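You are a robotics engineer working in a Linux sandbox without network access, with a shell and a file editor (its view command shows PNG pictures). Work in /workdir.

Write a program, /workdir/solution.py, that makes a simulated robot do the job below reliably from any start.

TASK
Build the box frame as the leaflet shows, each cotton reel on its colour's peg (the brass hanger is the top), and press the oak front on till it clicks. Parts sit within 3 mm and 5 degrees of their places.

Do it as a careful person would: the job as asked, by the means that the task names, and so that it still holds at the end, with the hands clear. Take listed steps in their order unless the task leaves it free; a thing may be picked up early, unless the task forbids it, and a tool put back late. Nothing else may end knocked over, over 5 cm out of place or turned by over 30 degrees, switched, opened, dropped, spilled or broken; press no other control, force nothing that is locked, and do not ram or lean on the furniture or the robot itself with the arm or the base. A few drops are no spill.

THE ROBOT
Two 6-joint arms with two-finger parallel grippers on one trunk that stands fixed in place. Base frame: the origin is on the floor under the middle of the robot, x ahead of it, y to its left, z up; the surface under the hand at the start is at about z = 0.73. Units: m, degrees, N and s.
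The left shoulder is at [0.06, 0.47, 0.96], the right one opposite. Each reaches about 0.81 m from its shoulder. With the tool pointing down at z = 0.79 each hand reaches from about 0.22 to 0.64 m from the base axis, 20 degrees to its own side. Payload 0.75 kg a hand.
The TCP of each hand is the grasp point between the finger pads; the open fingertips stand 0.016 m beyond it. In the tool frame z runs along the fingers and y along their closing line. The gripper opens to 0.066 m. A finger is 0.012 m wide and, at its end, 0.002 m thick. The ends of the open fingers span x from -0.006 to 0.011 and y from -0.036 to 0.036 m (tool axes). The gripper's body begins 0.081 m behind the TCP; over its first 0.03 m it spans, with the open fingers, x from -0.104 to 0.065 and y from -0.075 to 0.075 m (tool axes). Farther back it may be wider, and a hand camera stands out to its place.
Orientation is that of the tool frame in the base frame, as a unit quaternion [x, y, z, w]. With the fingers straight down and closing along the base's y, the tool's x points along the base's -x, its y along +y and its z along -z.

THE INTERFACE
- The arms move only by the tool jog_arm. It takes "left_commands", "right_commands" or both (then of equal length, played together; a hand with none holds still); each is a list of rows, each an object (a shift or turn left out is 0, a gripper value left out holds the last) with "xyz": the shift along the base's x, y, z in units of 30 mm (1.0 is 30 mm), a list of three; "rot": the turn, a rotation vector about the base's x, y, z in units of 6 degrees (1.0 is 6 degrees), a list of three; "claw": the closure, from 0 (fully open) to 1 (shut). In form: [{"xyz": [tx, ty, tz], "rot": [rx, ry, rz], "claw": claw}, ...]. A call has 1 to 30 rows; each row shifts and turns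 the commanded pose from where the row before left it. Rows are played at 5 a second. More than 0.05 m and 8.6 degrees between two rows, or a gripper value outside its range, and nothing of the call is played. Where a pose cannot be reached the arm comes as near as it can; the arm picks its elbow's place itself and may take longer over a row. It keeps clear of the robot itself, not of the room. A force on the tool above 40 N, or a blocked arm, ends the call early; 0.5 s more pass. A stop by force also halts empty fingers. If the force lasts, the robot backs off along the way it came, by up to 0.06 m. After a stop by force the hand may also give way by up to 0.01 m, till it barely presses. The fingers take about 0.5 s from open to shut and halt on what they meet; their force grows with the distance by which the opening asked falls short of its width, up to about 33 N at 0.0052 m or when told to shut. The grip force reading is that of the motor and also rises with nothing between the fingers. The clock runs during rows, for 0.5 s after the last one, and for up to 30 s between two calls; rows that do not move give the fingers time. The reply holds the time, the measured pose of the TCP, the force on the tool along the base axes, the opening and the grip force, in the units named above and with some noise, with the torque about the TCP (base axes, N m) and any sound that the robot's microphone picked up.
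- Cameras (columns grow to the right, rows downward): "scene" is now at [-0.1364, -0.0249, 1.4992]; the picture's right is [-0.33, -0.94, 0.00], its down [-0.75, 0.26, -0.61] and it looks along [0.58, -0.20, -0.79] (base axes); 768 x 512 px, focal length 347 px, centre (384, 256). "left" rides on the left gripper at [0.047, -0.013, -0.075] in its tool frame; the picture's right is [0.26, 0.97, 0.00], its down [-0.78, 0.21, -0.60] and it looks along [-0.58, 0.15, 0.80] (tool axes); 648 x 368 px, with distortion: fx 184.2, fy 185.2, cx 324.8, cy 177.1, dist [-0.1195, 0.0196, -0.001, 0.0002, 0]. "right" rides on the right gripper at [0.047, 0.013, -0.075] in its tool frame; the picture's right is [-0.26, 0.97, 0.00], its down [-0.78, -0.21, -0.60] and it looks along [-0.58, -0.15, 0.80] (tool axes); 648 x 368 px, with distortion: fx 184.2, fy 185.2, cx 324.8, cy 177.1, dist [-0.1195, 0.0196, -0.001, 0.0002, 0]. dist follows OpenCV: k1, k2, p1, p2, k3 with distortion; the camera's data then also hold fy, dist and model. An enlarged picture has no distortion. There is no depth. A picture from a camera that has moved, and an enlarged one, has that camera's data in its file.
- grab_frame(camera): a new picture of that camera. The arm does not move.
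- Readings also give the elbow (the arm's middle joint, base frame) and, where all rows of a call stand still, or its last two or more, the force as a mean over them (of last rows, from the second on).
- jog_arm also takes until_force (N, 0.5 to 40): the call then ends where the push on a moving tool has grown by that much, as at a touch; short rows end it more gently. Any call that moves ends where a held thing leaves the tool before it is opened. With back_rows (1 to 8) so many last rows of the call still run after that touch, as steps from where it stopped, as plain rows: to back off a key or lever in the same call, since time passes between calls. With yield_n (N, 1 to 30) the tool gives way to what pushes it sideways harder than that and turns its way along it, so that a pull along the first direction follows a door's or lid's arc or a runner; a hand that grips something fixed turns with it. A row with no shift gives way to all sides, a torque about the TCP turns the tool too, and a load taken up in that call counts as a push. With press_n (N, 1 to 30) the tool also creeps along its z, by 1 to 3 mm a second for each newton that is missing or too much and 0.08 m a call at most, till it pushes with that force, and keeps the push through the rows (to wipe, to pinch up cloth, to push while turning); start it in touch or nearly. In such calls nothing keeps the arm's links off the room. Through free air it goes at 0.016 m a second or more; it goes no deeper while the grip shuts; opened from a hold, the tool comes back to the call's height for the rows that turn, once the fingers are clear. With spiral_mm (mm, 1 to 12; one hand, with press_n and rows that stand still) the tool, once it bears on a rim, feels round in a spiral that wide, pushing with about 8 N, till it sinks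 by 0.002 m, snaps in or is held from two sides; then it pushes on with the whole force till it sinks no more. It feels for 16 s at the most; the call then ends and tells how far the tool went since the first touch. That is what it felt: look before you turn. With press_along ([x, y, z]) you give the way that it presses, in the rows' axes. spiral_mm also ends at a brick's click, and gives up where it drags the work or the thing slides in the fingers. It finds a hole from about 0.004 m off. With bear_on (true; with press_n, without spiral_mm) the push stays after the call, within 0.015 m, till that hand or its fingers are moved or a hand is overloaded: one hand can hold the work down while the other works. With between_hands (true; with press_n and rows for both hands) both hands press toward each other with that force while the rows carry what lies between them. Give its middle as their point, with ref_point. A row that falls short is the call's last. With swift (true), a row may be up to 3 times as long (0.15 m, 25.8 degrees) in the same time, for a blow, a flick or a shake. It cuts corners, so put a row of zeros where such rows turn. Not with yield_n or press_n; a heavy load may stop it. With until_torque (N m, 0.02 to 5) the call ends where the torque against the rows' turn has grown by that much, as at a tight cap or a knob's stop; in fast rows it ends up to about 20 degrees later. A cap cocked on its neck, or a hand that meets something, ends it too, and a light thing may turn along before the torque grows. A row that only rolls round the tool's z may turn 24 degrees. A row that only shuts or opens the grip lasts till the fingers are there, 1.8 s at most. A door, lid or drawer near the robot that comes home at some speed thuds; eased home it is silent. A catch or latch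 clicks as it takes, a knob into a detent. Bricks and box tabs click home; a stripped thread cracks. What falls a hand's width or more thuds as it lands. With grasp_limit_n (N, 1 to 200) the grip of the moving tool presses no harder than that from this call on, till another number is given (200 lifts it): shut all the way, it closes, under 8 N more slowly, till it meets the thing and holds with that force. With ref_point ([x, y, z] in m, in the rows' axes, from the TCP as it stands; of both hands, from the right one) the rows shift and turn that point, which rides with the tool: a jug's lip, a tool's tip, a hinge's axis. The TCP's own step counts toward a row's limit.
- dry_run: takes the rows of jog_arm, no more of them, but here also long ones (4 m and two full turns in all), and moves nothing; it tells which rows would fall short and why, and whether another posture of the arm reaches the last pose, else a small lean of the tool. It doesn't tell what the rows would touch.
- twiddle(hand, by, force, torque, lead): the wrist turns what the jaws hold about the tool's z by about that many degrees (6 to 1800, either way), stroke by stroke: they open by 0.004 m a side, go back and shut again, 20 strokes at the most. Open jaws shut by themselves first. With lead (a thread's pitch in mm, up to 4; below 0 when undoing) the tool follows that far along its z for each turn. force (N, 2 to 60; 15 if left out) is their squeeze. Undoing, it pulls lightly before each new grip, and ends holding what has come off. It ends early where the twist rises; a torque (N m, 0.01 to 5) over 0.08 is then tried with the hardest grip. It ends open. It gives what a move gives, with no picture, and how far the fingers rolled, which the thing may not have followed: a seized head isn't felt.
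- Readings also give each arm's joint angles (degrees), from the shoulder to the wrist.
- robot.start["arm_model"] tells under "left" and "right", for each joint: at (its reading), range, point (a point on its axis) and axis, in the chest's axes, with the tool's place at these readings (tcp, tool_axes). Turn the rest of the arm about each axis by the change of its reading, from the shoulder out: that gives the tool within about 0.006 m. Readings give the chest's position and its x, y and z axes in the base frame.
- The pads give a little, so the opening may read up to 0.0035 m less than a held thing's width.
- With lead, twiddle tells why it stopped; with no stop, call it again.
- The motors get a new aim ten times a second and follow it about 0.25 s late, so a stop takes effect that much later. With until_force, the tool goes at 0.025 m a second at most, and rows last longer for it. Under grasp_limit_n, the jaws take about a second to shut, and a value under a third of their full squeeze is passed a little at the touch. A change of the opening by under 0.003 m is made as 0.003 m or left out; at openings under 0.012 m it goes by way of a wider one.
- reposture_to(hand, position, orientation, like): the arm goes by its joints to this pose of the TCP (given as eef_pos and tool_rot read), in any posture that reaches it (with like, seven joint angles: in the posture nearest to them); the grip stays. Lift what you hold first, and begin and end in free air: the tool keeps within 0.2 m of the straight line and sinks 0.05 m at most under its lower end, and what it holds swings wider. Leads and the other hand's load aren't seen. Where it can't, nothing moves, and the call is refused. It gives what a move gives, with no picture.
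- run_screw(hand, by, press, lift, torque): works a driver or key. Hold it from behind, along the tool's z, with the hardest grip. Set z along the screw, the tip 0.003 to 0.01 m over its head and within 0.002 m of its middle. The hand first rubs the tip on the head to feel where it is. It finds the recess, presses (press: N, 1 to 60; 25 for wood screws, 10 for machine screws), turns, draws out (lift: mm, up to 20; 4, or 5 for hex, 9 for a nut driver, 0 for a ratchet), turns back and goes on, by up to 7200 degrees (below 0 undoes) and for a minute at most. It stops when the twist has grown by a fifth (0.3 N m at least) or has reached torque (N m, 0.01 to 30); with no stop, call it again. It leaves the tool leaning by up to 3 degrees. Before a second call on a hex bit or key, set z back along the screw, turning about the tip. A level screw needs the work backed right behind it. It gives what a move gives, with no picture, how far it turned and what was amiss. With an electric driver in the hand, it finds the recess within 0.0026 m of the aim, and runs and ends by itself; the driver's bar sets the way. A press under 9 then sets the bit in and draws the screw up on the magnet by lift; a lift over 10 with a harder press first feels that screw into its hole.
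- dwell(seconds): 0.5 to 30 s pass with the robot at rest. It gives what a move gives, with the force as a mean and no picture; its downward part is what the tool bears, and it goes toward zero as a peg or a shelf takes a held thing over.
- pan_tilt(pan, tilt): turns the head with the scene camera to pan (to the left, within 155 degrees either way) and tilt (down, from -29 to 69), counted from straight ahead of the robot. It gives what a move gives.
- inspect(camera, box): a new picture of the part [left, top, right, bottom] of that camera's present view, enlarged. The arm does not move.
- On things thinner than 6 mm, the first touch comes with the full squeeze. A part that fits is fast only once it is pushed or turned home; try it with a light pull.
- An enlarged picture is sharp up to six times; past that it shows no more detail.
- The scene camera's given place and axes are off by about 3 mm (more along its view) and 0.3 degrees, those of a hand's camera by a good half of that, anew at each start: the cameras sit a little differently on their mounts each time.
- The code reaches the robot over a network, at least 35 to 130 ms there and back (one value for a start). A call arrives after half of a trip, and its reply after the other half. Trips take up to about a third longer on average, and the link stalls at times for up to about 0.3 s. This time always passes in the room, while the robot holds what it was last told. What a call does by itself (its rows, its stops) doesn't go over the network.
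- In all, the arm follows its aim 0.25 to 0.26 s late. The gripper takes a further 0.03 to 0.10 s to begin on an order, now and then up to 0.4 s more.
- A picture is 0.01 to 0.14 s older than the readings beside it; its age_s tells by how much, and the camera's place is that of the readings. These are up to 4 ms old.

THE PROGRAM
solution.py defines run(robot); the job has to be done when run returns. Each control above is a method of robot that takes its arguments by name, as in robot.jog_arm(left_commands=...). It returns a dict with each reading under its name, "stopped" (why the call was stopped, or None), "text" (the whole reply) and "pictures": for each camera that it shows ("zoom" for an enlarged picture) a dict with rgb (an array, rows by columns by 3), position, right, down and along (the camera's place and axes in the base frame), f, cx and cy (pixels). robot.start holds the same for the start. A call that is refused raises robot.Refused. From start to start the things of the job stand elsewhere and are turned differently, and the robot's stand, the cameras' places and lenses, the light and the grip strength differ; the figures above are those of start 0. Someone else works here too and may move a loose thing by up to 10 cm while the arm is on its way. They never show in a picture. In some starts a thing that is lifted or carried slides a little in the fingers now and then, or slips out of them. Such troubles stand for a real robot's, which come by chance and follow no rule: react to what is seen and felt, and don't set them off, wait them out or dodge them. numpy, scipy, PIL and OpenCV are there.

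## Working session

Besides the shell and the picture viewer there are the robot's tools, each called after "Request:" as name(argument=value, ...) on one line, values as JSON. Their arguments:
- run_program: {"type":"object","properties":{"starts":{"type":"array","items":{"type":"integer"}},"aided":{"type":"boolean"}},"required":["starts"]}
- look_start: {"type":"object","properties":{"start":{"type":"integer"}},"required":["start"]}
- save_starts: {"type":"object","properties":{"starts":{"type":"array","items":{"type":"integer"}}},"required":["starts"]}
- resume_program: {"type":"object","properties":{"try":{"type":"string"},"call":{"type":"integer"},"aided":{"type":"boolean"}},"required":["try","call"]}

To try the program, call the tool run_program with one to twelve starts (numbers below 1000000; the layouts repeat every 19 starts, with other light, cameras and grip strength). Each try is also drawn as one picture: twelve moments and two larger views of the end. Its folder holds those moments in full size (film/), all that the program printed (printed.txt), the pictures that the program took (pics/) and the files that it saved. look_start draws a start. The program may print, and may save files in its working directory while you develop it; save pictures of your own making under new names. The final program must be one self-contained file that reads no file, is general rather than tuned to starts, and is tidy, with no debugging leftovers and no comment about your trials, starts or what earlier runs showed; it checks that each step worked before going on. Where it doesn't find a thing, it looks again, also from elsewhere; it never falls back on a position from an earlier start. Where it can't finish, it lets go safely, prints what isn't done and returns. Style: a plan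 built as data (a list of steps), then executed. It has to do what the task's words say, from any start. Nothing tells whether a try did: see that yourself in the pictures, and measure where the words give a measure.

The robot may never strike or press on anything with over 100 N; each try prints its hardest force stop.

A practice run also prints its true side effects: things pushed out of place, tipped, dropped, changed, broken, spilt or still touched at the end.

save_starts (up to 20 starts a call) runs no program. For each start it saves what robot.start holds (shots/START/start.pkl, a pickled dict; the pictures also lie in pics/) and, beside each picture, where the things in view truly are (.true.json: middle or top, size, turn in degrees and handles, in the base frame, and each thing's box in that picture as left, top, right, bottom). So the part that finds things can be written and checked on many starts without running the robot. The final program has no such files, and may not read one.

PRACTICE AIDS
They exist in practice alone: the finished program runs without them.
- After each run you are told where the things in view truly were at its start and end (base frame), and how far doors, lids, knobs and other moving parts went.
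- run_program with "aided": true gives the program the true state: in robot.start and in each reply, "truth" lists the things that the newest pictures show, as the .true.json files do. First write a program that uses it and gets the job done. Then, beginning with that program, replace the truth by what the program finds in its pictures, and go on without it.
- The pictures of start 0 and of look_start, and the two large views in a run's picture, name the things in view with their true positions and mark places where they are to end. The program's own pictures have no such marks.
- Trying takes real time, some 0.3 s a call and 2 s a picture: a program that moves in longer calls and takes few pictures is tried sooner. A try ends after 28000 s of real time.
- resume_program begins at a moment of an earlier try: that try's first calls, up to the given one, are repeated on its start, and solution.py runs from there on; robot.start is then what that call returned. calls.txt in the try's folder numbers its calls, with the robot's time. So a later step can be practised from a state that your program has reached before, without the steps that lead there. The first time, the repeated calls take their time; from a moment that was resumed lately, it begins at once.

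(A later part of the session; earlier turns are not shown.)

```bash
cd /workdir/dev; cat j_planner.py; cat x_dev.py x_main.py tools.py
```

```text
# ---------------------------------------------------------------- choosing grasps and routes

Hold = namedtuple("Hold", "cost arm grasp choice")    # choice: the index of the pose that the thing has then
REACH_IN, LET_GO = 14 * MM, 6 * MM                    # how much wider than a thing the fingers open
MEETING_POINTS = [(0.36, 0.0, 0.93), (0.33, -0.09, 0.95), (0.33, 0.09, 0.95), (0.43, 0.0, 0.95)]


def strain(q):
    """What it costs to work in a posture: a stretched arm or a straight or twisted wrist is unsteady."""
    q = q / DEG
    return (max(0, 55 - q[2]) / 13) ** 2 + (max(0, 40 - q[4], q[4] - 108) / 15) ** 2 + (q[3] / 70) ** 2 \
        + (max(0, abs(q[5]) - 140) / 15) ** 2 + (max(0, q[1] - 62) / 4) ** 2


class Planner:
    def __init__(self, bench):
        self.bench = bench

    def clutter(self, *but):
        """All that stands on the table."""
        things = [t for t in self.bench.things if t.known and t not in but and t.carrier not in self.bench.arms]
        return [(t.kind.hull, t.T) for t in things]

    def obstacles(self, *but):
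        return self.clutter(*but) + [(TABLE_TOP, np.eye(4)), (TRUNK, np.eye(4))]

    def outfit(self, arm, posture=None):
        """The hand, the forearm and what the hand holds."""
        bodies = arm.bodies(posture)[:2]
        return bodies + [(t.kind.hull, bodies[0][1] @ t.local) for t in self.bench.load(arm)]

    def room(self, arm, posture, scene):
        return min(clearance(apply(T, body.probes), scene) for body, T in self.outfit(arm, posture))

    def route(self, arm, goal):
        """Postures that lead to the goal, well clear of everything."""
        other, start, rng = self.bench.other(arm), arm.posture, np.random.default_rng(0)
        scene = self.obstacles() + self.outfit(other) + other.bodies()[2:]
        ends = [(q, self.room(arm, q, scene)) for q in (start, goal)]

        def is_clear(path, margin):
            samples = [a + (b - a) * share for a, b in zip(path, path[1:])
                       for share in np.linspace(1, 0, 2 + int(norm(b - a) / (3 * DEG)))[:-1]]
            return all(self.room(arm, q, scene) > min(margin, *(gap - 2 * MM + 0.03 * norm(q - end) for end, gap in ends))
                       for q in rng.permutation(samples))

        def raised(q, height):
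            slopes = jacobian(arm.side, q) * np.repeat([1, 0.15], 3)[:, None]
            return q + np.linalg.solve(slopes.T @ slopes + 1e-4 * np.eye(6), slopes[2] * height)

        for attempt in range(400):
            height = (0, 0.03, 0.06, 0.1, 0.15)[attempt % 5]
            a, b = raised(start, height), raised(goal, height)
            swerve = rng.normal(size=6) * [1, 0.6, 1, 0.3, 0.6, 0.3] * min(attempt // 5 * 2, 25) * DEG
            shares = np.sort(rng.random((2, 6)), 0) if attempt >= 5 else ()
            path = [start, a, *(a + (b - a) * share + swerve for share in shares), b, goal]
            if all(arm.suits(q, 0) for q in path[1:-1]) or attempt == 0:
                if is_clear(path, 0.025 if attempt < 200 else 0.012):
                    return path[1:] if attempt else [goal]
        raise Trouble(f"no free way for the {arm.side} arm")

    def stance(self, arm, tool, width, scene):
        """What it costs to have the tool at a pose; infinite where it can't be."""
        posture = arm.posture_for(tool)
        if posture is None or arm.posture_for(shift(z=0.05) @ tool) is None:
            return np.inf
        probes = hand_body(round(width / MM)).probes
        near = probes[:, 2] > -34 * MM
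        body = clearance(apply(tool, probes[~near]), scene)
        tips = clearance(apply(tool, probes[near]), scene) if body > 7 * MM else 0
        if tips < 0.5 * MM:
            return np.inf
        return strain(posture) + (max(0, 6 - tips / MM) / 3) ** 2 + (max(0, 25 - body / MM) / 9) ** 2

    def holds(self, arm, thing, poses, spare, grasps=None):
        """The ways, cheapest first, in which an arm can hold a thing that lies at one of the poses."""
        scene, costs, found = self.obstacles(thing), {}, []
        for g in grasps or thing.kind.grasps:
            options = []
            for T in poses:
                tool = T @ g.tool
                key = (tool.round(3) + 0.0).tobytes()
                if key not in costs:
                    costs[key] = self.stance(arm, tool, g.width + spare, scene) if tool[2, 2] < -0.5 else np.inf
                options.append(costs[key])
            if min(options) < np.inf:
                found.append(Hold(min(options), arm, g, int(np.argmin(options))))
        return sorted(found, key=lambda hold: hold.cost + hold.grasp.cost)

    def spots(self, thing):
        """Poses in which a thing stands free on the table, near the middle."""
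        scene, rest = self.clutter(thing), thing.kind.rests[0]
        poses = [shift(x, y) @ rest @ heading for y in sorted(np.arange(-0.5, 0.51, 0.05), key=abs)
                 for x in (0.38, 0.45, 0.52) for heading in headings(30)]
        return [T for T in poses if clearance(apply(T, thing.kind.hull.probes), scene) > 0.025][:100]

    def escort(self, arm, thing, poses, grasps):
        """The cheapest hold with which an arm can take a thing and go along with it through all the poses."""
        scenes = [self.obstacles(thing)] + [self.obstacles(thing, *self.bench.load(thing))] * len(poses)
        best = Hold(np.inf, arm, None, 0)
        for g in sorted(grasps, key=lambda g: g.cost):
            cost = g.cost
            for T, scene in zip([thing.T, *poses[::-1]], scenes):
                if cost < best.cost:
                    cost = max(cost, g.cost + self.stance(arm, T @ g.tool, g.width + REACH_IN, scene))
            best = Hold(cost, arm, g, 0) if cost < best.cost else best
        return best

    def haul(self, thing, goals, grasps):
        """A hold, and a free path along which it slides a thing over the table to one of the goals."""
        scene, rng, ways = self.clutter(thing, *self.bench.load(thing)), np.random.default_rng(0), []

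        def gap(T):
            return clearance(apply(T, thing.kind.hull.probes) + 3 * MM * UP, scene)

        margin = min(12 * MM, gap(thing.T) - MM)
        goals = [goal for goal in goals if gap(goal) > margin]
        for attempt, goal in itertools.product(range(600), goals):
            step = step_between(thing.T, goal)
            swerve = rng.normal(size=6) * [1, 1, 0, 0, 0, 0] * min(attempt, 50) * MM
            stops = [nudged(thing.T, step * share + swerve) for share in np.sort(rng.random((2, 6)), 0) if attempt]
            path = between(thing.T, *stops, goal)
            if all(gap(T) > margin for T in rng.permutation(path)):
                holds = [self.escort(arm, thing, path, grasps) for arm in self.bench.arms]
                ways += [(hold.cost + len(path) / 5, hold, path) for hold in holds if hold.grasp]
            if ways and attempt > 10 * min(way[1].cost for way in ways) and goal is goals[-1] or len(ways) > 20:
                break
        if not ways:
            raise Trouble(f"there is no room to slide the {thing.name}")
        return min(ways, key=lambda way: way[0])[1:]

    def meeting(self, thing, give, take):
        """The cheapest (cost, pose of the thing) for passing it from one hold to another."""
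        scene, options = self.obstacles(thing), []
        for point, heading, pitch in itertools.product(MEETING_POINTS, headings(20), (0, -20, 20)):
            T = shift(*point) @ heading @ turn(y=pitch * DEG)
            postures = [hold.arm.posture_for(T @ hold.grasp.tool @ shift(z=z)) for z in (0, -0.05) for hold in (give, take)]
            if all(q is not None for q in postures):
                options.append((sum(map(strain, postures)) / 2 + abs(pitch) / 50, T, postures))
        for cost, T, postures in sorted(options, key=lambda option: option[0])[:8]:
            giver = self.outfit(give.arm, postures[0])[:2]
            if (min(self.room(hold.arm, q, scene) for hold, q in zip((give, take), postures)) > 0.025
                    and clearance(apply(T, thing.kind.hull.probes), scene) > 0.025
                    and self.room(take.arm, postures[1], giver[1:]) > 0.025):
                return cost, T
        return np.inf, None

    def pairs(self, gives, takes):
        """Pairs of holds, cheapest first, in which the two hands keep apart."""
        ways = unit(np.array([way for way in itertools.product((-6, -3, 0, 3, 6), (-3, 0, 3), range(-4, 5)) if any(way)]))

        def reaches(holds, ways):
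            corners = hand_body(30).corners
            corners = np.vstack([corners, corners - 0.04 * UP])
            return np.float32([(apply(hold.grasp.tool, corners) @ ways.T).max(0) for hold in holds])

        taken = reaches(takes, -ways)
        gaps = np.array([-(given + taken).min(1) for given in reaches(gives, ways)]) / MM
        costs = np.add.outer([h.cost + 0.7 * h.grasp.cost for h in gives], [h.cost + h.grasp.cost for h in takes])
        costs = np.where(gaps > 12, costs + (np.maximum(0, 30 - gaps) / 12) ** 2, np.inf)
        order = zip(*np.unravel_index(np.argsort(costs, axis=None)[:3000], costs.shape))
        return [(costs[i, j], gives[i], takes[j]) for i, j in order if costs[i, j] < np.inf]

    def transfer(self, thing, seats):
        """The cheapest way to bring a thing to one of the seats: (first hold, meeting pose or None, last hold)."""
        arms, picks, places = self.bench.arms, {}, {}
        for arm in arms:
            if thing.carrier is arm:
                picks[arm] = [Hold(0, arm, Grasp(inv(thing.local), arm.width, 0), 0)]
                places[arm] = self.holds(arm, thing, seats, LET_GO, [picks[arm][0].grasp])
            else:
                picks[arm] = [] if thing.carrier in arms else self.holds(arm, thing, [thing.T], REACH_IN)
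                places[arm] = self.holds(arm, thing, seats, LET_GO)
        ways = [(np.inf, None)]
        for arm in arms:
            ends = {id(hold.grasp): hold for hold in places[arm]}
            ways += [(pick.cost + pick.grasp.cost + ends[id(pick.grasp)].cost, pick, None, ends[id(pick.grasp)])
                     for pick in picks[arm] if id(pick.grasp) in ends]
        for giver, taker in (arms, arms[::-1]):
            pairs = self.pairs(picks[giver], places[taker]) if picks[giver] and places[taker] else []
            for cost, give, take in pairs[:8] + pairs[8:400:20] + pairs[400::200]:
                if cost + 3 < min(way[0] for way in ways):
                    more, T = self.meeting(thing, give, take)
                    ways.append((cost + 2.5 + more, give, T, take))
        cost, *way = min(ways, key=lambda way: way[0])
        if cost == np.inf:
            raise Awkward(f"no grasp brings the {thing.name} to its place")
        return way


# ================= development only
import pickle,time,os,traceback
np.set_printoptions(precision=1,suppress=True,linewidth=220)
U=np.array([1e3]*3+[1/DEG]*3)
LOG=[]; DRAW=True
def log(*a): LOG.append(f'[{len(REC.calls)}] '+' '.join(str(x) for x in a))
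class Rec:
    def __init__(s,robot): s.r=robot; s.start=robot.start; s.Refused=robot.Refused; s.calls=[]; s.truth=robot.start.get('truth')
    def __getattr__(s,name):
        def f(**kw):
            r=getattr(s.r,name)(**kw); s.calls.append((name,kw,{**r,'pictures':{k:{a:b for a,b in p.items() if a!='rgb'} for k,p in r['pictures'].items()}}))
            s.truth=r.get('truth') or s.truth
            for l in r['text'].split('\n'):
                if not l.startswith(('t:','left_','right_','chest','head','left j','right j','stops so')) and name=='jog_arm': log('  >',l[:200])
            return r
        return f
    def save(s):
        pickle.dump((s.start,s.calls),open('rec.pkl','wb')); open('log.txt','w').write('\n'.join(LOG)+'\n')
def overlay(view,fit):
    if not hasattr(view,'im'): view.im=np.clip(view.rgb,0,255).astype('u1')[...,::-1].copy(); view.n=len(REC.calls)
    if hasattr(fit,'good') and len(fit.good)==len(fit.edges.at):
        for p,g in zip(np.rint(fit.edges.at).astype(int),fit.good): view.im[p[1],p[0]]=(0,255,0) if g else (255,0,255)
    os.makedirs('ov',exist_ok=True); cv2.imwrite(f'ov/{view.n:04d}.jpg',view.im,[1,92,cv2.IMWRITE_JPEG_SAMPLING_FACTOR,cv2.IMWRITE_JPEG_SAMPLING_FACTOR_444])
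_match=Bench.match
def match(self,camera,view,frame,body,others,doubt=None):
    T=frame.T; fit,acc=_match(self,camera,view,frame,body,others,doubt)
    log('   fit',camera.name,getattr(frame,'name','fingers'),'wide' if doubt is not None else '',f'{fit.match:.2f} n{fit.count:.0f}',step_between(T,fit.T)*U); k=len(LOG)-1
    if DRAW and doubt is None: overlay(view,fit)
    def a():
        LOG[k]+=' *'; acc()
    return fit,a
Bench.match=match
def dev(main):
    def run(robot):
        global REC
        REC=Rec(robot); t0=time.time()
        try: main(REC)
        except Exception as e:
            import traceback; print('EXC',type(e).__name__,str(e)[:160],' '.join(f'{x.name}:{x.lineno}' for x in traceback.extract_tb(e.__traceback__)[1:]))
        finally: REC.save(); print('calls',len(REC.calls),'real',round(time.time()-t0),'cpu',round(time.process_time()))
    return run
def gs(h): 
    G=h.grasp.tool; return f"{h.arm.side} c{h.cost:.1f} tip{apply(G,FINGERTIP)*1e3} lean{np.arcsin(G[2,0])/DEG:.0f} cam{np.arctan2(G[1,0],G[0,0])/DEG:.0f}"
def wrap(cls,name,after=None,before=None):
    f=getattr(cls,name)
    def g(self,*a,**k):
        if before: before(self,*a,**k)
        r=f(self,*a,**k)
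        if after: after(self,r,*a,**k)
        return r
    setattr(cls,name,g)
wrap(Planner,'transfer',lambda s,r,t,*a:log('PLAN',t.name,gs(r[0]),'|',None if r[1] is None else (r[1][:3,3]*1e3,round(yaw_of(r[1])/DEG)),'|',gs(r[2])))
wrap(Arm,'settle',lambda s,r,g,*a,**k:log('  settled',step_between(g,s.T)*U))
wrap(Arm,'grip',lambda s,r,o,**k:log('  grip',s.side,round(o*1e3,1),s.width))
wrap(Planner,'haul',lambda s,r,t,*a:log('HAUL',t.name,gs(r[0]),len(r[1]),step_between(r[1][0],r[1][-1])*U))
wrap(Handler,'tow',lambda s,r,t,h,path,*a:log('  TOW err',step_between(path[-1],t.T)*U,'slip',step_between(h.grasp.tool,inv(t.T)@h.arm.T)*U,'rel',step_between(np.eye(4),inv(s.bench.back.T)@t.T)*U,'back',s.bench.back.T[:2,3]*1e3))
wrap(Bench,'find',lambda s,r,t,*a:log('FIND',t.name,t.known,step_between(np.eye(4),t.T)*U))
_misfit=misfit
def misfit(t,T):
    r=_misfit(t,T); who=traceback.extract_stack(limit=2)[0].name
    if who in('confirm','draw_on','hand_over'): log('  MISFIT',who,t.name,round(r*1e3,1),step_between(np.eye(4),inv(T)@t.T)*U)
    return r
wrap(Handler,'lower',lambda s,r,arm,g,*a:log('  LOWER',round(r*1e3,1),step_between(g,arm.T)*U,s.bench.reply[arm.side+'_force']))
def _names(G):
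    d={'C:'+k:v for k,v in G.items() if isinstance(v,type) and v.__module__==G['Arm'].__module__}
    d.update({'K:'+k:v for k,v in G.items() if isinstance(v,(G['Kind'],G['Body']))}); d.update({'P:'+s.name:s.kind for s in G['PLAN'] if 'reel' in s.name}); return d
def dump_state(w,path,G=None):
    G=G or globals(); ids={id(v):k for k,v in _names(G).items()}; ids[id(w.bench.robot)]='robot'; ids[id(w.troubles)]='none'
    class P(pickle.Pickler):
        def persistent_id(s,o): return 'none' if isinstance(o,np.ndarray) and o.ndim==3 and o.shape[0]>300 else ids.get(id(o))
    os.makedirs(os.path.dirname(path),exist_ok=True); P(open(path,'wb')).dump(w)
def load_state(robot,path):
    d=_names(globals()); d['robot']=robot; d['none']=None
    class Q(pickle.Unpickler):
        def persistent_load(s,k): return d[k]
    return Q(open(path,'rb')).load()
RESUME=None
_run=run
def before_step(s,step):
    s.index=[i for i,x in enumerate(FULL) if x is step][0]; log('STEP',s.index,step.action.__name__,step.name); dump_state(s,f'state/{len(REC.calls)}.pkl')
def before_recover(s,t):
    tb=traceback.extract_tb(t.__traceback__); m=f'TROUBLE step {s.index} {type(t).__name__} {str(t)[:90]} '+' '.join(x.name for x in tb[1:]); log(m); print(len(REC.calls),m)
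    s.pending=(t.thing if isinstance(t,Lost) else None,); dump_state(s,f'state/{len(REC.calls)}t.pkl'); s.pending=None
FULL=list(PLAN); wrap(Builder,'carry_out',before=before_step); wrap(Builder,'recover',before=before_recover)
def main(robot):
    if RESUME:
        w=load_state(robot,RESUME); w.troubles=(Trouble,robot.Refused); del PLAN[:w.index]
        if getattr(w,'pending',None):
            t=w.pending[0]; first=[Lost(t) if t else Trouble('resumed')]; act=PLAN[0].action
            def again(*a):
                if first: raise first.pop()
                act(*a)
            PLAN[0]=FULL[w.index]=PLAN[0]._replace(action=again)
        Builder.__new__=lambda *a:w; Builder.__init__=lambda *a:None
    _run(robot)
run=dev(main)
import sys,pickle,json,glob,os,time
from PIL import Image
for f in sorted(glob.glob('/workdir/dev/[a-w]_*.py')): exec(compile(open(f).read(),f,'exec'))
exec(open('/workdir/dev/par.py').read())
np.set_printoptions(precision=2,suppress=True,linewidth=200)
def load(f):
    f=f[:-4] if f.endswith('.png') else f
    p=json.load(open(f+'.json')); p['rgb']=np.array(Image.open(f+'.png').convert('RGB')); return p
def draw(view,items,sc=2,crop=None):
    im=cv2.resize(np.clip(view.rgb,0,255).astype('u1'),None,fx=sc,fy=sc,interpolation=cv2.INTER_CUBIC)
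    for it in items:
        if isinstance(it,Fit):
            if not hasattr(it,'edges'): continue
            pts,good=it.edges.at,it.good
        elif isinstance(it,Edges): pts,good=it.at,np.full(len(it.at),2)
        else: pts,good=np.atleast_2d(it),np.full(len(np.atleast_2d(it)),2)
        for p,g in zip(pts,good):
            u,v=np.rint((p+0.5)*sc-0.5).astype(int)
            if 0<=u<im.shape[1]-1 and 0<=v<im.shape[0]-1: im[v:v+(2 if sc>1 else 1),u:u+(2 if sc>1 else 1)]=[(255,0,0),(0,255,0),(0,255,255)][int(g)]
    if crop: im=im[int(crop[1]*sc):int(crop[3]*sc),int(crop[0]*sc):int(crop[2]*sc)]
    return im
def sheet(ims,cols,out='/tmp/a.png'):
    h=max(i.shape[0] for i in ims); w=max(i.shape[1] for i in ims); rows=(len(ims)+cols-1)//cols
    M=np.zeros((rows*h,cols*w,3),'u1')
    for k,i in enumerate(ims): M[k//cols*h:k//cols*h+i.shape[0],k%cols*w:k%cols*w+i.shape[1]]=i
    Image.fromarray(M).save(out)
def label(im,t):
    im=np.ascontiguousarray(im); cv2.putText(im,str(t),(3,14),0,0.5,(255,0,255),1); return im
U=np.array([1e3]*3+[1/DEG]*3)
def rd(r,h): return pose(r[h+'_eef_pos'],Rotation.from_quat(r[h+'_tool_rot']).as_rotvec())
def untint(t): return np.clip(np.exp(t@np.linalg.inv(WEIGH_COLOUR*[2.2,3.4,3.4]))-25,0,255).astype('u1')
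def render(view,scene,step=1):
    u,v=np.meshgrid(np.arange(0,view.size[0],step),np.arange(0,view.size[1],step))
    return np.clip(np.exp(cast(view.eye,view.rays(np.stack([u,v],-1).reshape(-1,2)),scene)[1]),0,255).astype('u1').reshape(*u.shape,3)
class End(BaseException): pass
class Replay:
    Refused=type('Refused',(Exception,),{})
    def __init__(s,d,stop=None):
        s.d=glob.glob(f'/workdir/runs/{d}*')[0] if not os.path.isdir(f'/workdir/runs/{d}') else f'/workdir/runs/{d}'; s.start,s.calls=pickle.load(open(s.d+'/rec.pkl','rb')); s.k=0; s.stop=stop or len(s.calls)
        fs=sorted((f for f in glob.glob(s.d+'/pics/*.png') if '/000_' not in f[-16:]),key=lambda f:int(os.path.basename(f).split('_')[0])); s.files=dict(zip([k+1 for k,c in enumerate(s.calls) if c[2]["pictures"]][::-1],fs[::-1]))
    def reply(s,n):
        r=dict(s.calls[n-1][2]); r['pictures']={k:dict(p,rgb=np.array(Image.open(s.files[n]).convert('RGB'))) for k,p in r['pictures'].items()}; return r
    def __getattr__(s,name):
        def f(**kw):
            if s.k>=s.stop or s.calls[s.k][0]!=name: raise End(f'call {s.k+1} {name}')
            s.k+=1; return s.reply(s.k)
        return f
def replay(d,stop=None,src=None):
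    """Run a solution on recorded replies; returns its globals and the locals of the frames where it ended."""
    R=Replay(d,stop); G={'__name__':'sol'}; f=src or R.d+'/solution.py'; exec(compile(open(f).read(),f,'exec'),G); os.makedirs('/tmp/rp',exist_ok=True); os.chdir('/tmp/rp'); L={}
    try: G['run'](R)
    except End as e:
        print('END',e); tb=e.__traceback__
        while tb: L[tb.tb_frame.f_code.co_name]=dict(tb.tb_frame.f_locals); tb=tb.tb_next
    os.chdir('/workdir'); return G,L
if os.path.exists('/tmp/a.png'): os.remove('/tmp/a.png')
def track(run,side):
    """per jog call of one arm: n, t, rows, aim, q, torque, width"""
    R=Replay(run); q=read_joints(side,R.start); A=forward(side,q-np.array([0,.5,.5,0,0,0])*(q[1]+q[2]+q[4]-np.pi)); out=[]
    for n,(name,kw,r) in enumerate(R.calls,1):
        if side+'_eef_pos' not in r: continue
        rows=kw.get(side+'_commands',[])
        for row in rows: A=nudged(A,np.r_[np.array(row.get('xyz',[0,0,0]))*.03,np.array(row.get('rot',[0,0,0]))*6*DEG])
        q=read_joints(side,r)
        if r['stopped']: A=forward(side,q)
        if rows or name=='dwell': out.append((n,r['t'],len(rows),inverse(side,A,q),q,jacobian(side,q).T@np.r_[r[side+'_force'],np.cross(-HAND*forward(side,q)[:3,2],r[side+'_force'])],r[side+'_gripper_width'],A,r))
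    return out
def surveys(): return sorted(glob.glob('/workdir/runs/020_*'))+['/workdir/runs/019_start5']
def survey_charts(d):
    R=Replay(os.path.basename(d)); n=[k+1 for k,c in enumerate(R.calls) if c[0]=='inspect'][:3]
    return [Chart(R.reply(k)['pictures']['zoom'],None,[.47,-.48+j*CHART_WIDTH,TABLE]) for j,k in enumerate(n)], int(d.split('start')[1])%19
def pics_of(run):
    R=Replay(run); return R
def state(run,n):
    global REC
    R=Replay(run); REC=Rec(R); return load_state(REC,f'/workdir/runs/{run}/state/{n}.pkl'),R
def residuals(fit,body,least=6):
    e=fit.edges; off,st=Edges(e.view,body,fit.T,fit.others,6).nearest(5) if 0 else e.nearest(3.5); key=body.ends[e.ids]; out=[]
    for k in np.unique(key,axis=0):
        m=(key==k).all(1)
        if m.sum()<least: continue
        ok=m&(st>0); a,b=body.corners[k]*1e3; sl=e.slopes[m,:3].mean(0)@fit.T[:3,:3]*1e-3
        out.append(f"{a} {b} n{m.sum()} found{ok.sum()/m.sum():.1f} off {np.median(off[ok]) if ok.any() else 0:.2f}px  px/mm {sl}")
    return out
```

```bash
cd /workdir/dev; cat b_solids.py c_shapes.py; cat ed.py build.py; cat /tmp/lg.sh
```

```text
# ---------------------------------------------------------------- bodies made of convex solids

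COLOURS = {
    "table": (150, 142, 130), "wall": (88, 102, 108), "paper": (255, 250, 240), "robot": (52, 50, 48),
    "board": (120, 89, 57), "beech": (208, 158, 102), "felt": (176, 166, 142), "brass": (140, 106, 32),
    "paint": (230, 226, 212), "walnut": (100, 64, 44), "birch": (205, 168, 102), "oak": (185, 136, 70),
    "rack": (125, 105, 73), "hole": (55, 40, 25), "red": (178, 55, 46), "orange": (240, 133, 48),
    "yellow": (248, 212, 56), "green": (72, 139, 61), "blue": (68, 98, 187), "purple": (132, 76, 165),
    "pink": (246, 154, 182), "black": (58, 55, 52), "white": (245, 240, 232), "shaded felt": (80, 74, 62),
}
REEL_COLOURS = ("red", "orange", "yellow", "green", "blue", "purple", "pink", "black", "white")


class Solid:
    """The convex hull of some points, in one material."""

    def __init__(self, points, material):
        self.points, self.material = np.array(points, float), material
        hull = ConvexHull(self.points)
        _, first, face = np.unique(np.round(hull.equations * [1e3, 1e3, 1e3, 1e4] + 0.123), axis=0,
                                   return_index=True, return_inverse=True)
        face = face.ravel()
        self.planes = hull.equations[first]
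        self.edges = np.array([(*np.delete(corners, k), face[i], face[j]) for i, corners in enumerate(hull.simplices)
                               for k, j in enumerate(hull.neighbors[i]) if i < j and face[i] != face[j]])
        self.low, self.high = self.points.min(0), self.points.max(0)


class Body:
    """A rigid thing, with points along its edges to match against pictures."""

    def __init__(self, parts, spacing=3 * MM):
        self.parts, self.solids = parts, [Solid(*part) for part in parts]
        self.corners = np.vstack([s.points for s in self.solids])
        self.low, self.high = self.corners.min(0), self.corners.max(0)
        ends, shares, normals, lengths, first = [], [], [], [], 0
        for s in self.solids:
            for a, b, f, g in s.edges:
                length = norm(s.points[a] - s.points[b])
                count = max(1, round(length / spacing))
                shares += list((np.arange(count) + 0.5) / count)
                ends += [(first + a, first + b)] * count
                normals += [s.planes[[f, g], :3]] * count
                lengths += [length / count] * count
            first += len(s.points)
        self.ends, self.shares = np.array(ends), np.array(shares)[:, None]
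        self.normals, self.lengths = np.array(normals), np.array(lengths)
        a, b = self.corners[self.ends.T]
        self.points, self.tangents = a + self.shares * (b - a), unit(b - a)
        self.probes = np.vstack([self.corners, self.points])

    def gap(self, points, far):
        """How near the points come to the body (below 0: inside it); far if they keep at least that far off."""
        points = points[((points > self.low - far) & (points < self.high + far)).all(1)]
        if not len(points):
            return far
        return min(far, *((points @ s.planes[:, :3].T + s.planes[:, 3]).max(1).min() for s in self.solids))


def clearance(points, scene, far=0.03):
    """The least gap between some points and a list of (body, pose)."""
    low, high, least = points.min(0), points.max(0), far
    for body, T in scene:
        middle, half = apply(T, (body.low + body.high) / 2), np.abs(T[:3, :3]) @ (body.high - body.low) / 2 + far
        if (middle - half < high).all() and (middle + half > low).all():
            least = min(least, body.gap((points - T[:3, 3]) @ T[:3, :3], far))
    return least


def meets_box(origin, slope, low, high):
    a, b = (low - origin) * slope, (high - origin) * slope
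    return np.maximum(np.minimum(a, b).max(1), 0) <= np.maximum(a, b).min(1)


def cast(eye, rays, scene):
    """Follow rays into a list of (body, pose) on the table: distance, expected log colour, index (-1: table)."""
    depth = np.where(rays[:, 2] < -1e-6, (TABLE - 0.02 - eye[2]) / np.minimum(rays[:, 2], -1e-6), 1e3)
    colour = np.tile(np.log(COLOURS["table"]), (len(rays), 1))
    owner = np.full(len(rays), -1)
    for index, (body, T) in enumerate(scene):
        origin, ways = apply(inv(T), eye), rays @ T[:3, :3]
        slope = 1 / np.where(np.abs(ways) < 1e-12, 1e-12, ways)
        near = np.flatnonzero(meets_box(origin, slope, body.low, body.high))
        slope = slope[near]
        for solid in body.solids if len(near) else ():
            ids = near[meets_box(origin, slope, solid.low, solid.high)]
            if not len(ids):
                continue
            rate = ways[ids] @ solid.planes[:, :3].T
            t = -(solid.planes[:, :3] @ origin + solid.planes[:, 3]) / np.where(rate == 0, 1e-12, rate)
            entries = np.where(rate < 0, t, -np.inf)
            entry = entries.max(1)
            hit = (entry > 0) & (entry < np.where(rate >= 0, t, np.inf).min(1)) & (entry < depth[ids])
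            upward = solid.planes[entries[hit].argmax(1), :3] @ T[2, :3]
            ids = ids[hit]
            depth[ids], owner[ids] = entry[hit], index
            colour[ids] = np.log(COLOURS[solid.material]) + 0.42 * (upward[:, None] - 1)
    return depth, colour, owner


def block(x0, x1, y0, y1, z0, z1):
    return list(itertools.product((x0, x1), (y0, y1), (z0, z1)))


def slabs(*layers):
    """The corners of centred rectangles, each given as (half x, half y, z)."""
    return [(i * x, j * y, z) for x, y, z in layers for i in (-1, 1) for j in (-1, 1)]


def lathe(rings, x=0.0, y=0.0, count=24):
    """The corners of circles about one upright axis, each given as (radius, z)."""
    grow = 1 + (np.pi / count) ** 2 / 3
    return [(x + grow * r * np.cos(a), y + grow * r * np.sin(a), z)
            for r, z in rings for a in np.arange(count) * 2 * np.pi / count]


def moulding(half_x, half_y, profile):
    """The four mitred sides of a rectangular frame; the profile is (outward from the half sizes, z)."""
    return ([[(i * (half_x + d), j * (half_y + d), z) for d, z in profile for j in (-1, 1)] for i in (-1, 1)]
            + [[(i * (half_x + d), j * (half_y + d), z) for d, z in profile for i in (-1, 1)] for j in (-1, 1)])


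def millimetres(parts):
    return [(np.array(points, float) * MM, material) for points, material in parts]


# ---------------------------------------------------------------- the kit, its rack, the room and the hands (mm)

PEGS = [(x, y) for y in (55, 0, -55) for x in (-65, 0, 65)]


def back_shape():
    """The origin is under the middle of the board; x runs along it and y toward the hanger."""
    rim = moulding(100, 85, [(3.2, 10), (3.2, 18.3), (7.8, 18.3), (7.8, 10)])
    pegs = [lathe([(2.95, 20), (2.95, 35.8), (1.7, 38)], x, y, 16) for x, y in PEGS]
    return millimetres([(slabs((122, 106.8, 2.7), (122, 106.8, 9.8)), "board"),
                        (slabs((94.5, 79.5, 10), (94.5, 79.5, 19), (93.5, 78.5, 20)), "felt"),
                        (lathe([(14.7, 2), (14.7, 3.2)], 0, 121.5, 16) + block(-22.3, 22.3, 106, 107, 2, 3.2), "brass")]
                       + [(points, "oak") for points in rim] + [(points, "beech") for points in pegs])


def strip_shape(material, thickness, middles, ends):
    """A strip along x about its centre, from the right halves of its middle pieces and its right end pieces."""
    outlines = [half + [(-x, z) for x, z in half] for half in middles]
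    outlines += [[(side * x, z) for x, z in piece] for piece in ends for side in (-1, 1)]
    return millimetres([([(x, side * thickness / 2, z) for x, z in outline for side in (-1, 1)], material)
                        for outline in outlines])


def lining_shape(end, notch):
    return strip_shape("paint", 8, [[(end, 7), (end, -20.6), (end - 1.5, -21)],
                                    [(notch - 2.8, 7), (notch - 2.8, 17.3), (notch - 4.2, 21)]],
                       [[(notch + 2.8, 7), (notch + 2.8, 17.3), (notch + 4.2, 21), (end, 21), (end, 7)]])


def long_divider_shape():
    return strip_shape("walnut", 5, [[(94.25, -0.2), (94.25, -13.2), (92.45, -16)],
                                     [(29.5, -0.2), (29.5, 13), (28.15, 16)]],
                       [[(35.5, -0.2), (35.5, 13), (36.85, 16), (94.25, 16), (94.25, -0.2)],
                        [(94.25, 16), (103, 16), (103, 3.4), (94.25, 3.4)]])


def short_divider_shape():
    return strip_shape("birch", 5, [[(79.25, 0.2), (79.25, 16)], [(24.5, 0.2), (24.5, -13), (23.15, -16)]],
                       [[(30.5, 0.2), (30.5, -13), (31.85, -16), (77.45, -16), (79.25, -13), (79.25, 0.2)],
                        [(79.25, 16), (88, 16), (88, 3.4), (79.25, 3.4)]])


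def reel_shape(colour):
    return millimetres([(lathe([(13, -13.9), (13, -10)]), "beech"), (lathe([(13, 10), (13, 13.9)]), "beech"),
                        (lathe([(12.15, -10), (12.15, 10)]), colour),
                        (lathe([(11.05, -13.95), (11.05, 13.95)]), colour),
                        (lathe([(3.75, -14), (3.75, 14)], count=12), "hole")])


def front_shape():
    walls = moulding(122, 107, [(0, 0), (0, 46.5), (-12.2, 46.5), (-12.2, 0)])
    rim = moulding(122, 107, [(0, 46.5), (0, 54), (-21.8, 54), (-24, 51.8), (-24, 46.5)])
    return millimetres([(points, "oak") for points in walls + rim])


RACK_SLOTS = (np.arange(8) - 3.5) * 36


def rack_shape():
    gaps = np.repeat([4.7, 3.2], 4)
    teeth = [block(x - 5.5, x + 5.5, a, b, 6, 15.5) for x in (-55, 55)
             for a, b in zip([-142, *(RACK_SLOTS + gaps)], [*(RACK_SLOTS - gaps), 140.5])]
    return millimetres([(points, "rack") for points in [block(-65, 65, -142, 140.5, 0, 6)] + teeth])


def leaflet_shape():
    """The sheet, then its title and figures. The origin is the middle of its foot; it leans back toward +x."""
    figures = [block(-0.5, 0, y - 32, y + 32, z - 28, z + 28) for y in (-135, 0, 135) for z in (45, 212)]
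    parts = [(block(0, 3, -210, 210, 0, 300), "paper"), (block(-0.5, 0, -190, 195, 268, 288), "table")]
    return moved(millimetres(parts + [(points, "rack") for points in figures]), turn(y=30 * DEG))


def moved(parts, T):
    return [(apply(T, points), material) for points, material in parts]


def finger_shape(width):
    """In the tool's frame, at this opening."""
    tip = [(x, y, 15.9) for x in (-2.06, 7.82) for y in (0, 1.76)]
    root = [(-21.8, 5.4, -40), (24, 5.4, -40), (-21.8, 26, -40), (19, 26, -40)]
    return millimetres([([(x, side * (width / MM / 2 + y), z) for x, y, z in tip + root], "robot") for side in (-1, 1)])


@lru_cache(None)
def hand_body(opening):
    """The hand at an opening in whole mm, with its two cameras."""
    knuckle = [(x, y, z) for x, z in ((21, -33), (31, -48), (27, -66), (-20, -33), (-27, -66)) for y in (5, 30)]
    knuckles = [[(x, side * (opening / 2 + y), z) for x, y, z in knuckle] for side in (-1, 1)]
    blocks = [block(-30, 32, -78, 78, -115, -66), block(30, 65, -32, 32, -115, -78),
              block(-104, -30, -26, 26, -145, -82), block(-45, 45, -45, 45, -230, -115)]
    return Body(finger_shape(opening * MM) + millimetres([(points, "robot") for points in knuckles + blocks]), 8 * MM)


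def blocks_body(material, *sizes, spacing=10 * MM):
    return Body(millimetres([(block(*size), material) for size in sizes]), spacing)


LINK = blocks_body("robot", (-35, 35, -40, 40, -25, 310), spacing=30 * MM)
TABLE_TOP = blocks_body("table", (-500, 2000, -2000, 2000, 600, 730), spacing=9)
TRUNK = blocks_body("robot", (-400, 167, -600, 600, 700, 835), (-40, 135, -560, -380, 835, 1000),
                    (-40, 135, 380, 560, 835, 1000), spacing=9)
WALL = blocks_body("wall", (-300, 1000, -300, 0, 0, 900))
def sub(f,a,b,n=1):
    f='/workdir/dev/'+f; s=open(f).read(); assert a in s,(f,a); open(f,'w').write(s.replace(a,b,n))
def cut(f,a,z,b):
    """replace from a up to (not including) z; z None = end"""
    f='/workdir/dev/'+f; s=open(f).read(); i=s.index(a); j=len(s) if z is None else s.index(z,i+1); open(f,'w').write(s[:i]+b+s[j:])
#!/usr/bin/env python3
import sys,glob
fs=sorted(glob.glob('/workdir/dev/[a-w]_*.py'))+['/workdir/dev/'+f for f in sys.argv[1:]]
s=''.join(open(f).read() for f in fs); compile(s,'solution.py','exec'); open('/workdir/solution.py','w').write(s); print(len(s.splitlines()),'lines')
#!/bin/bash
# lg.sh run from to [grep -v pattern]
awk -F'[][]' -v a=$2 -v b=$3 '$2>=a && $2<=b' /workdir/runs/$1/log.txt | sed 's/  */ /g' | grep -v "wide.*\]$" | grep -v "${4:-fingers}" | cut -c1-170
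```

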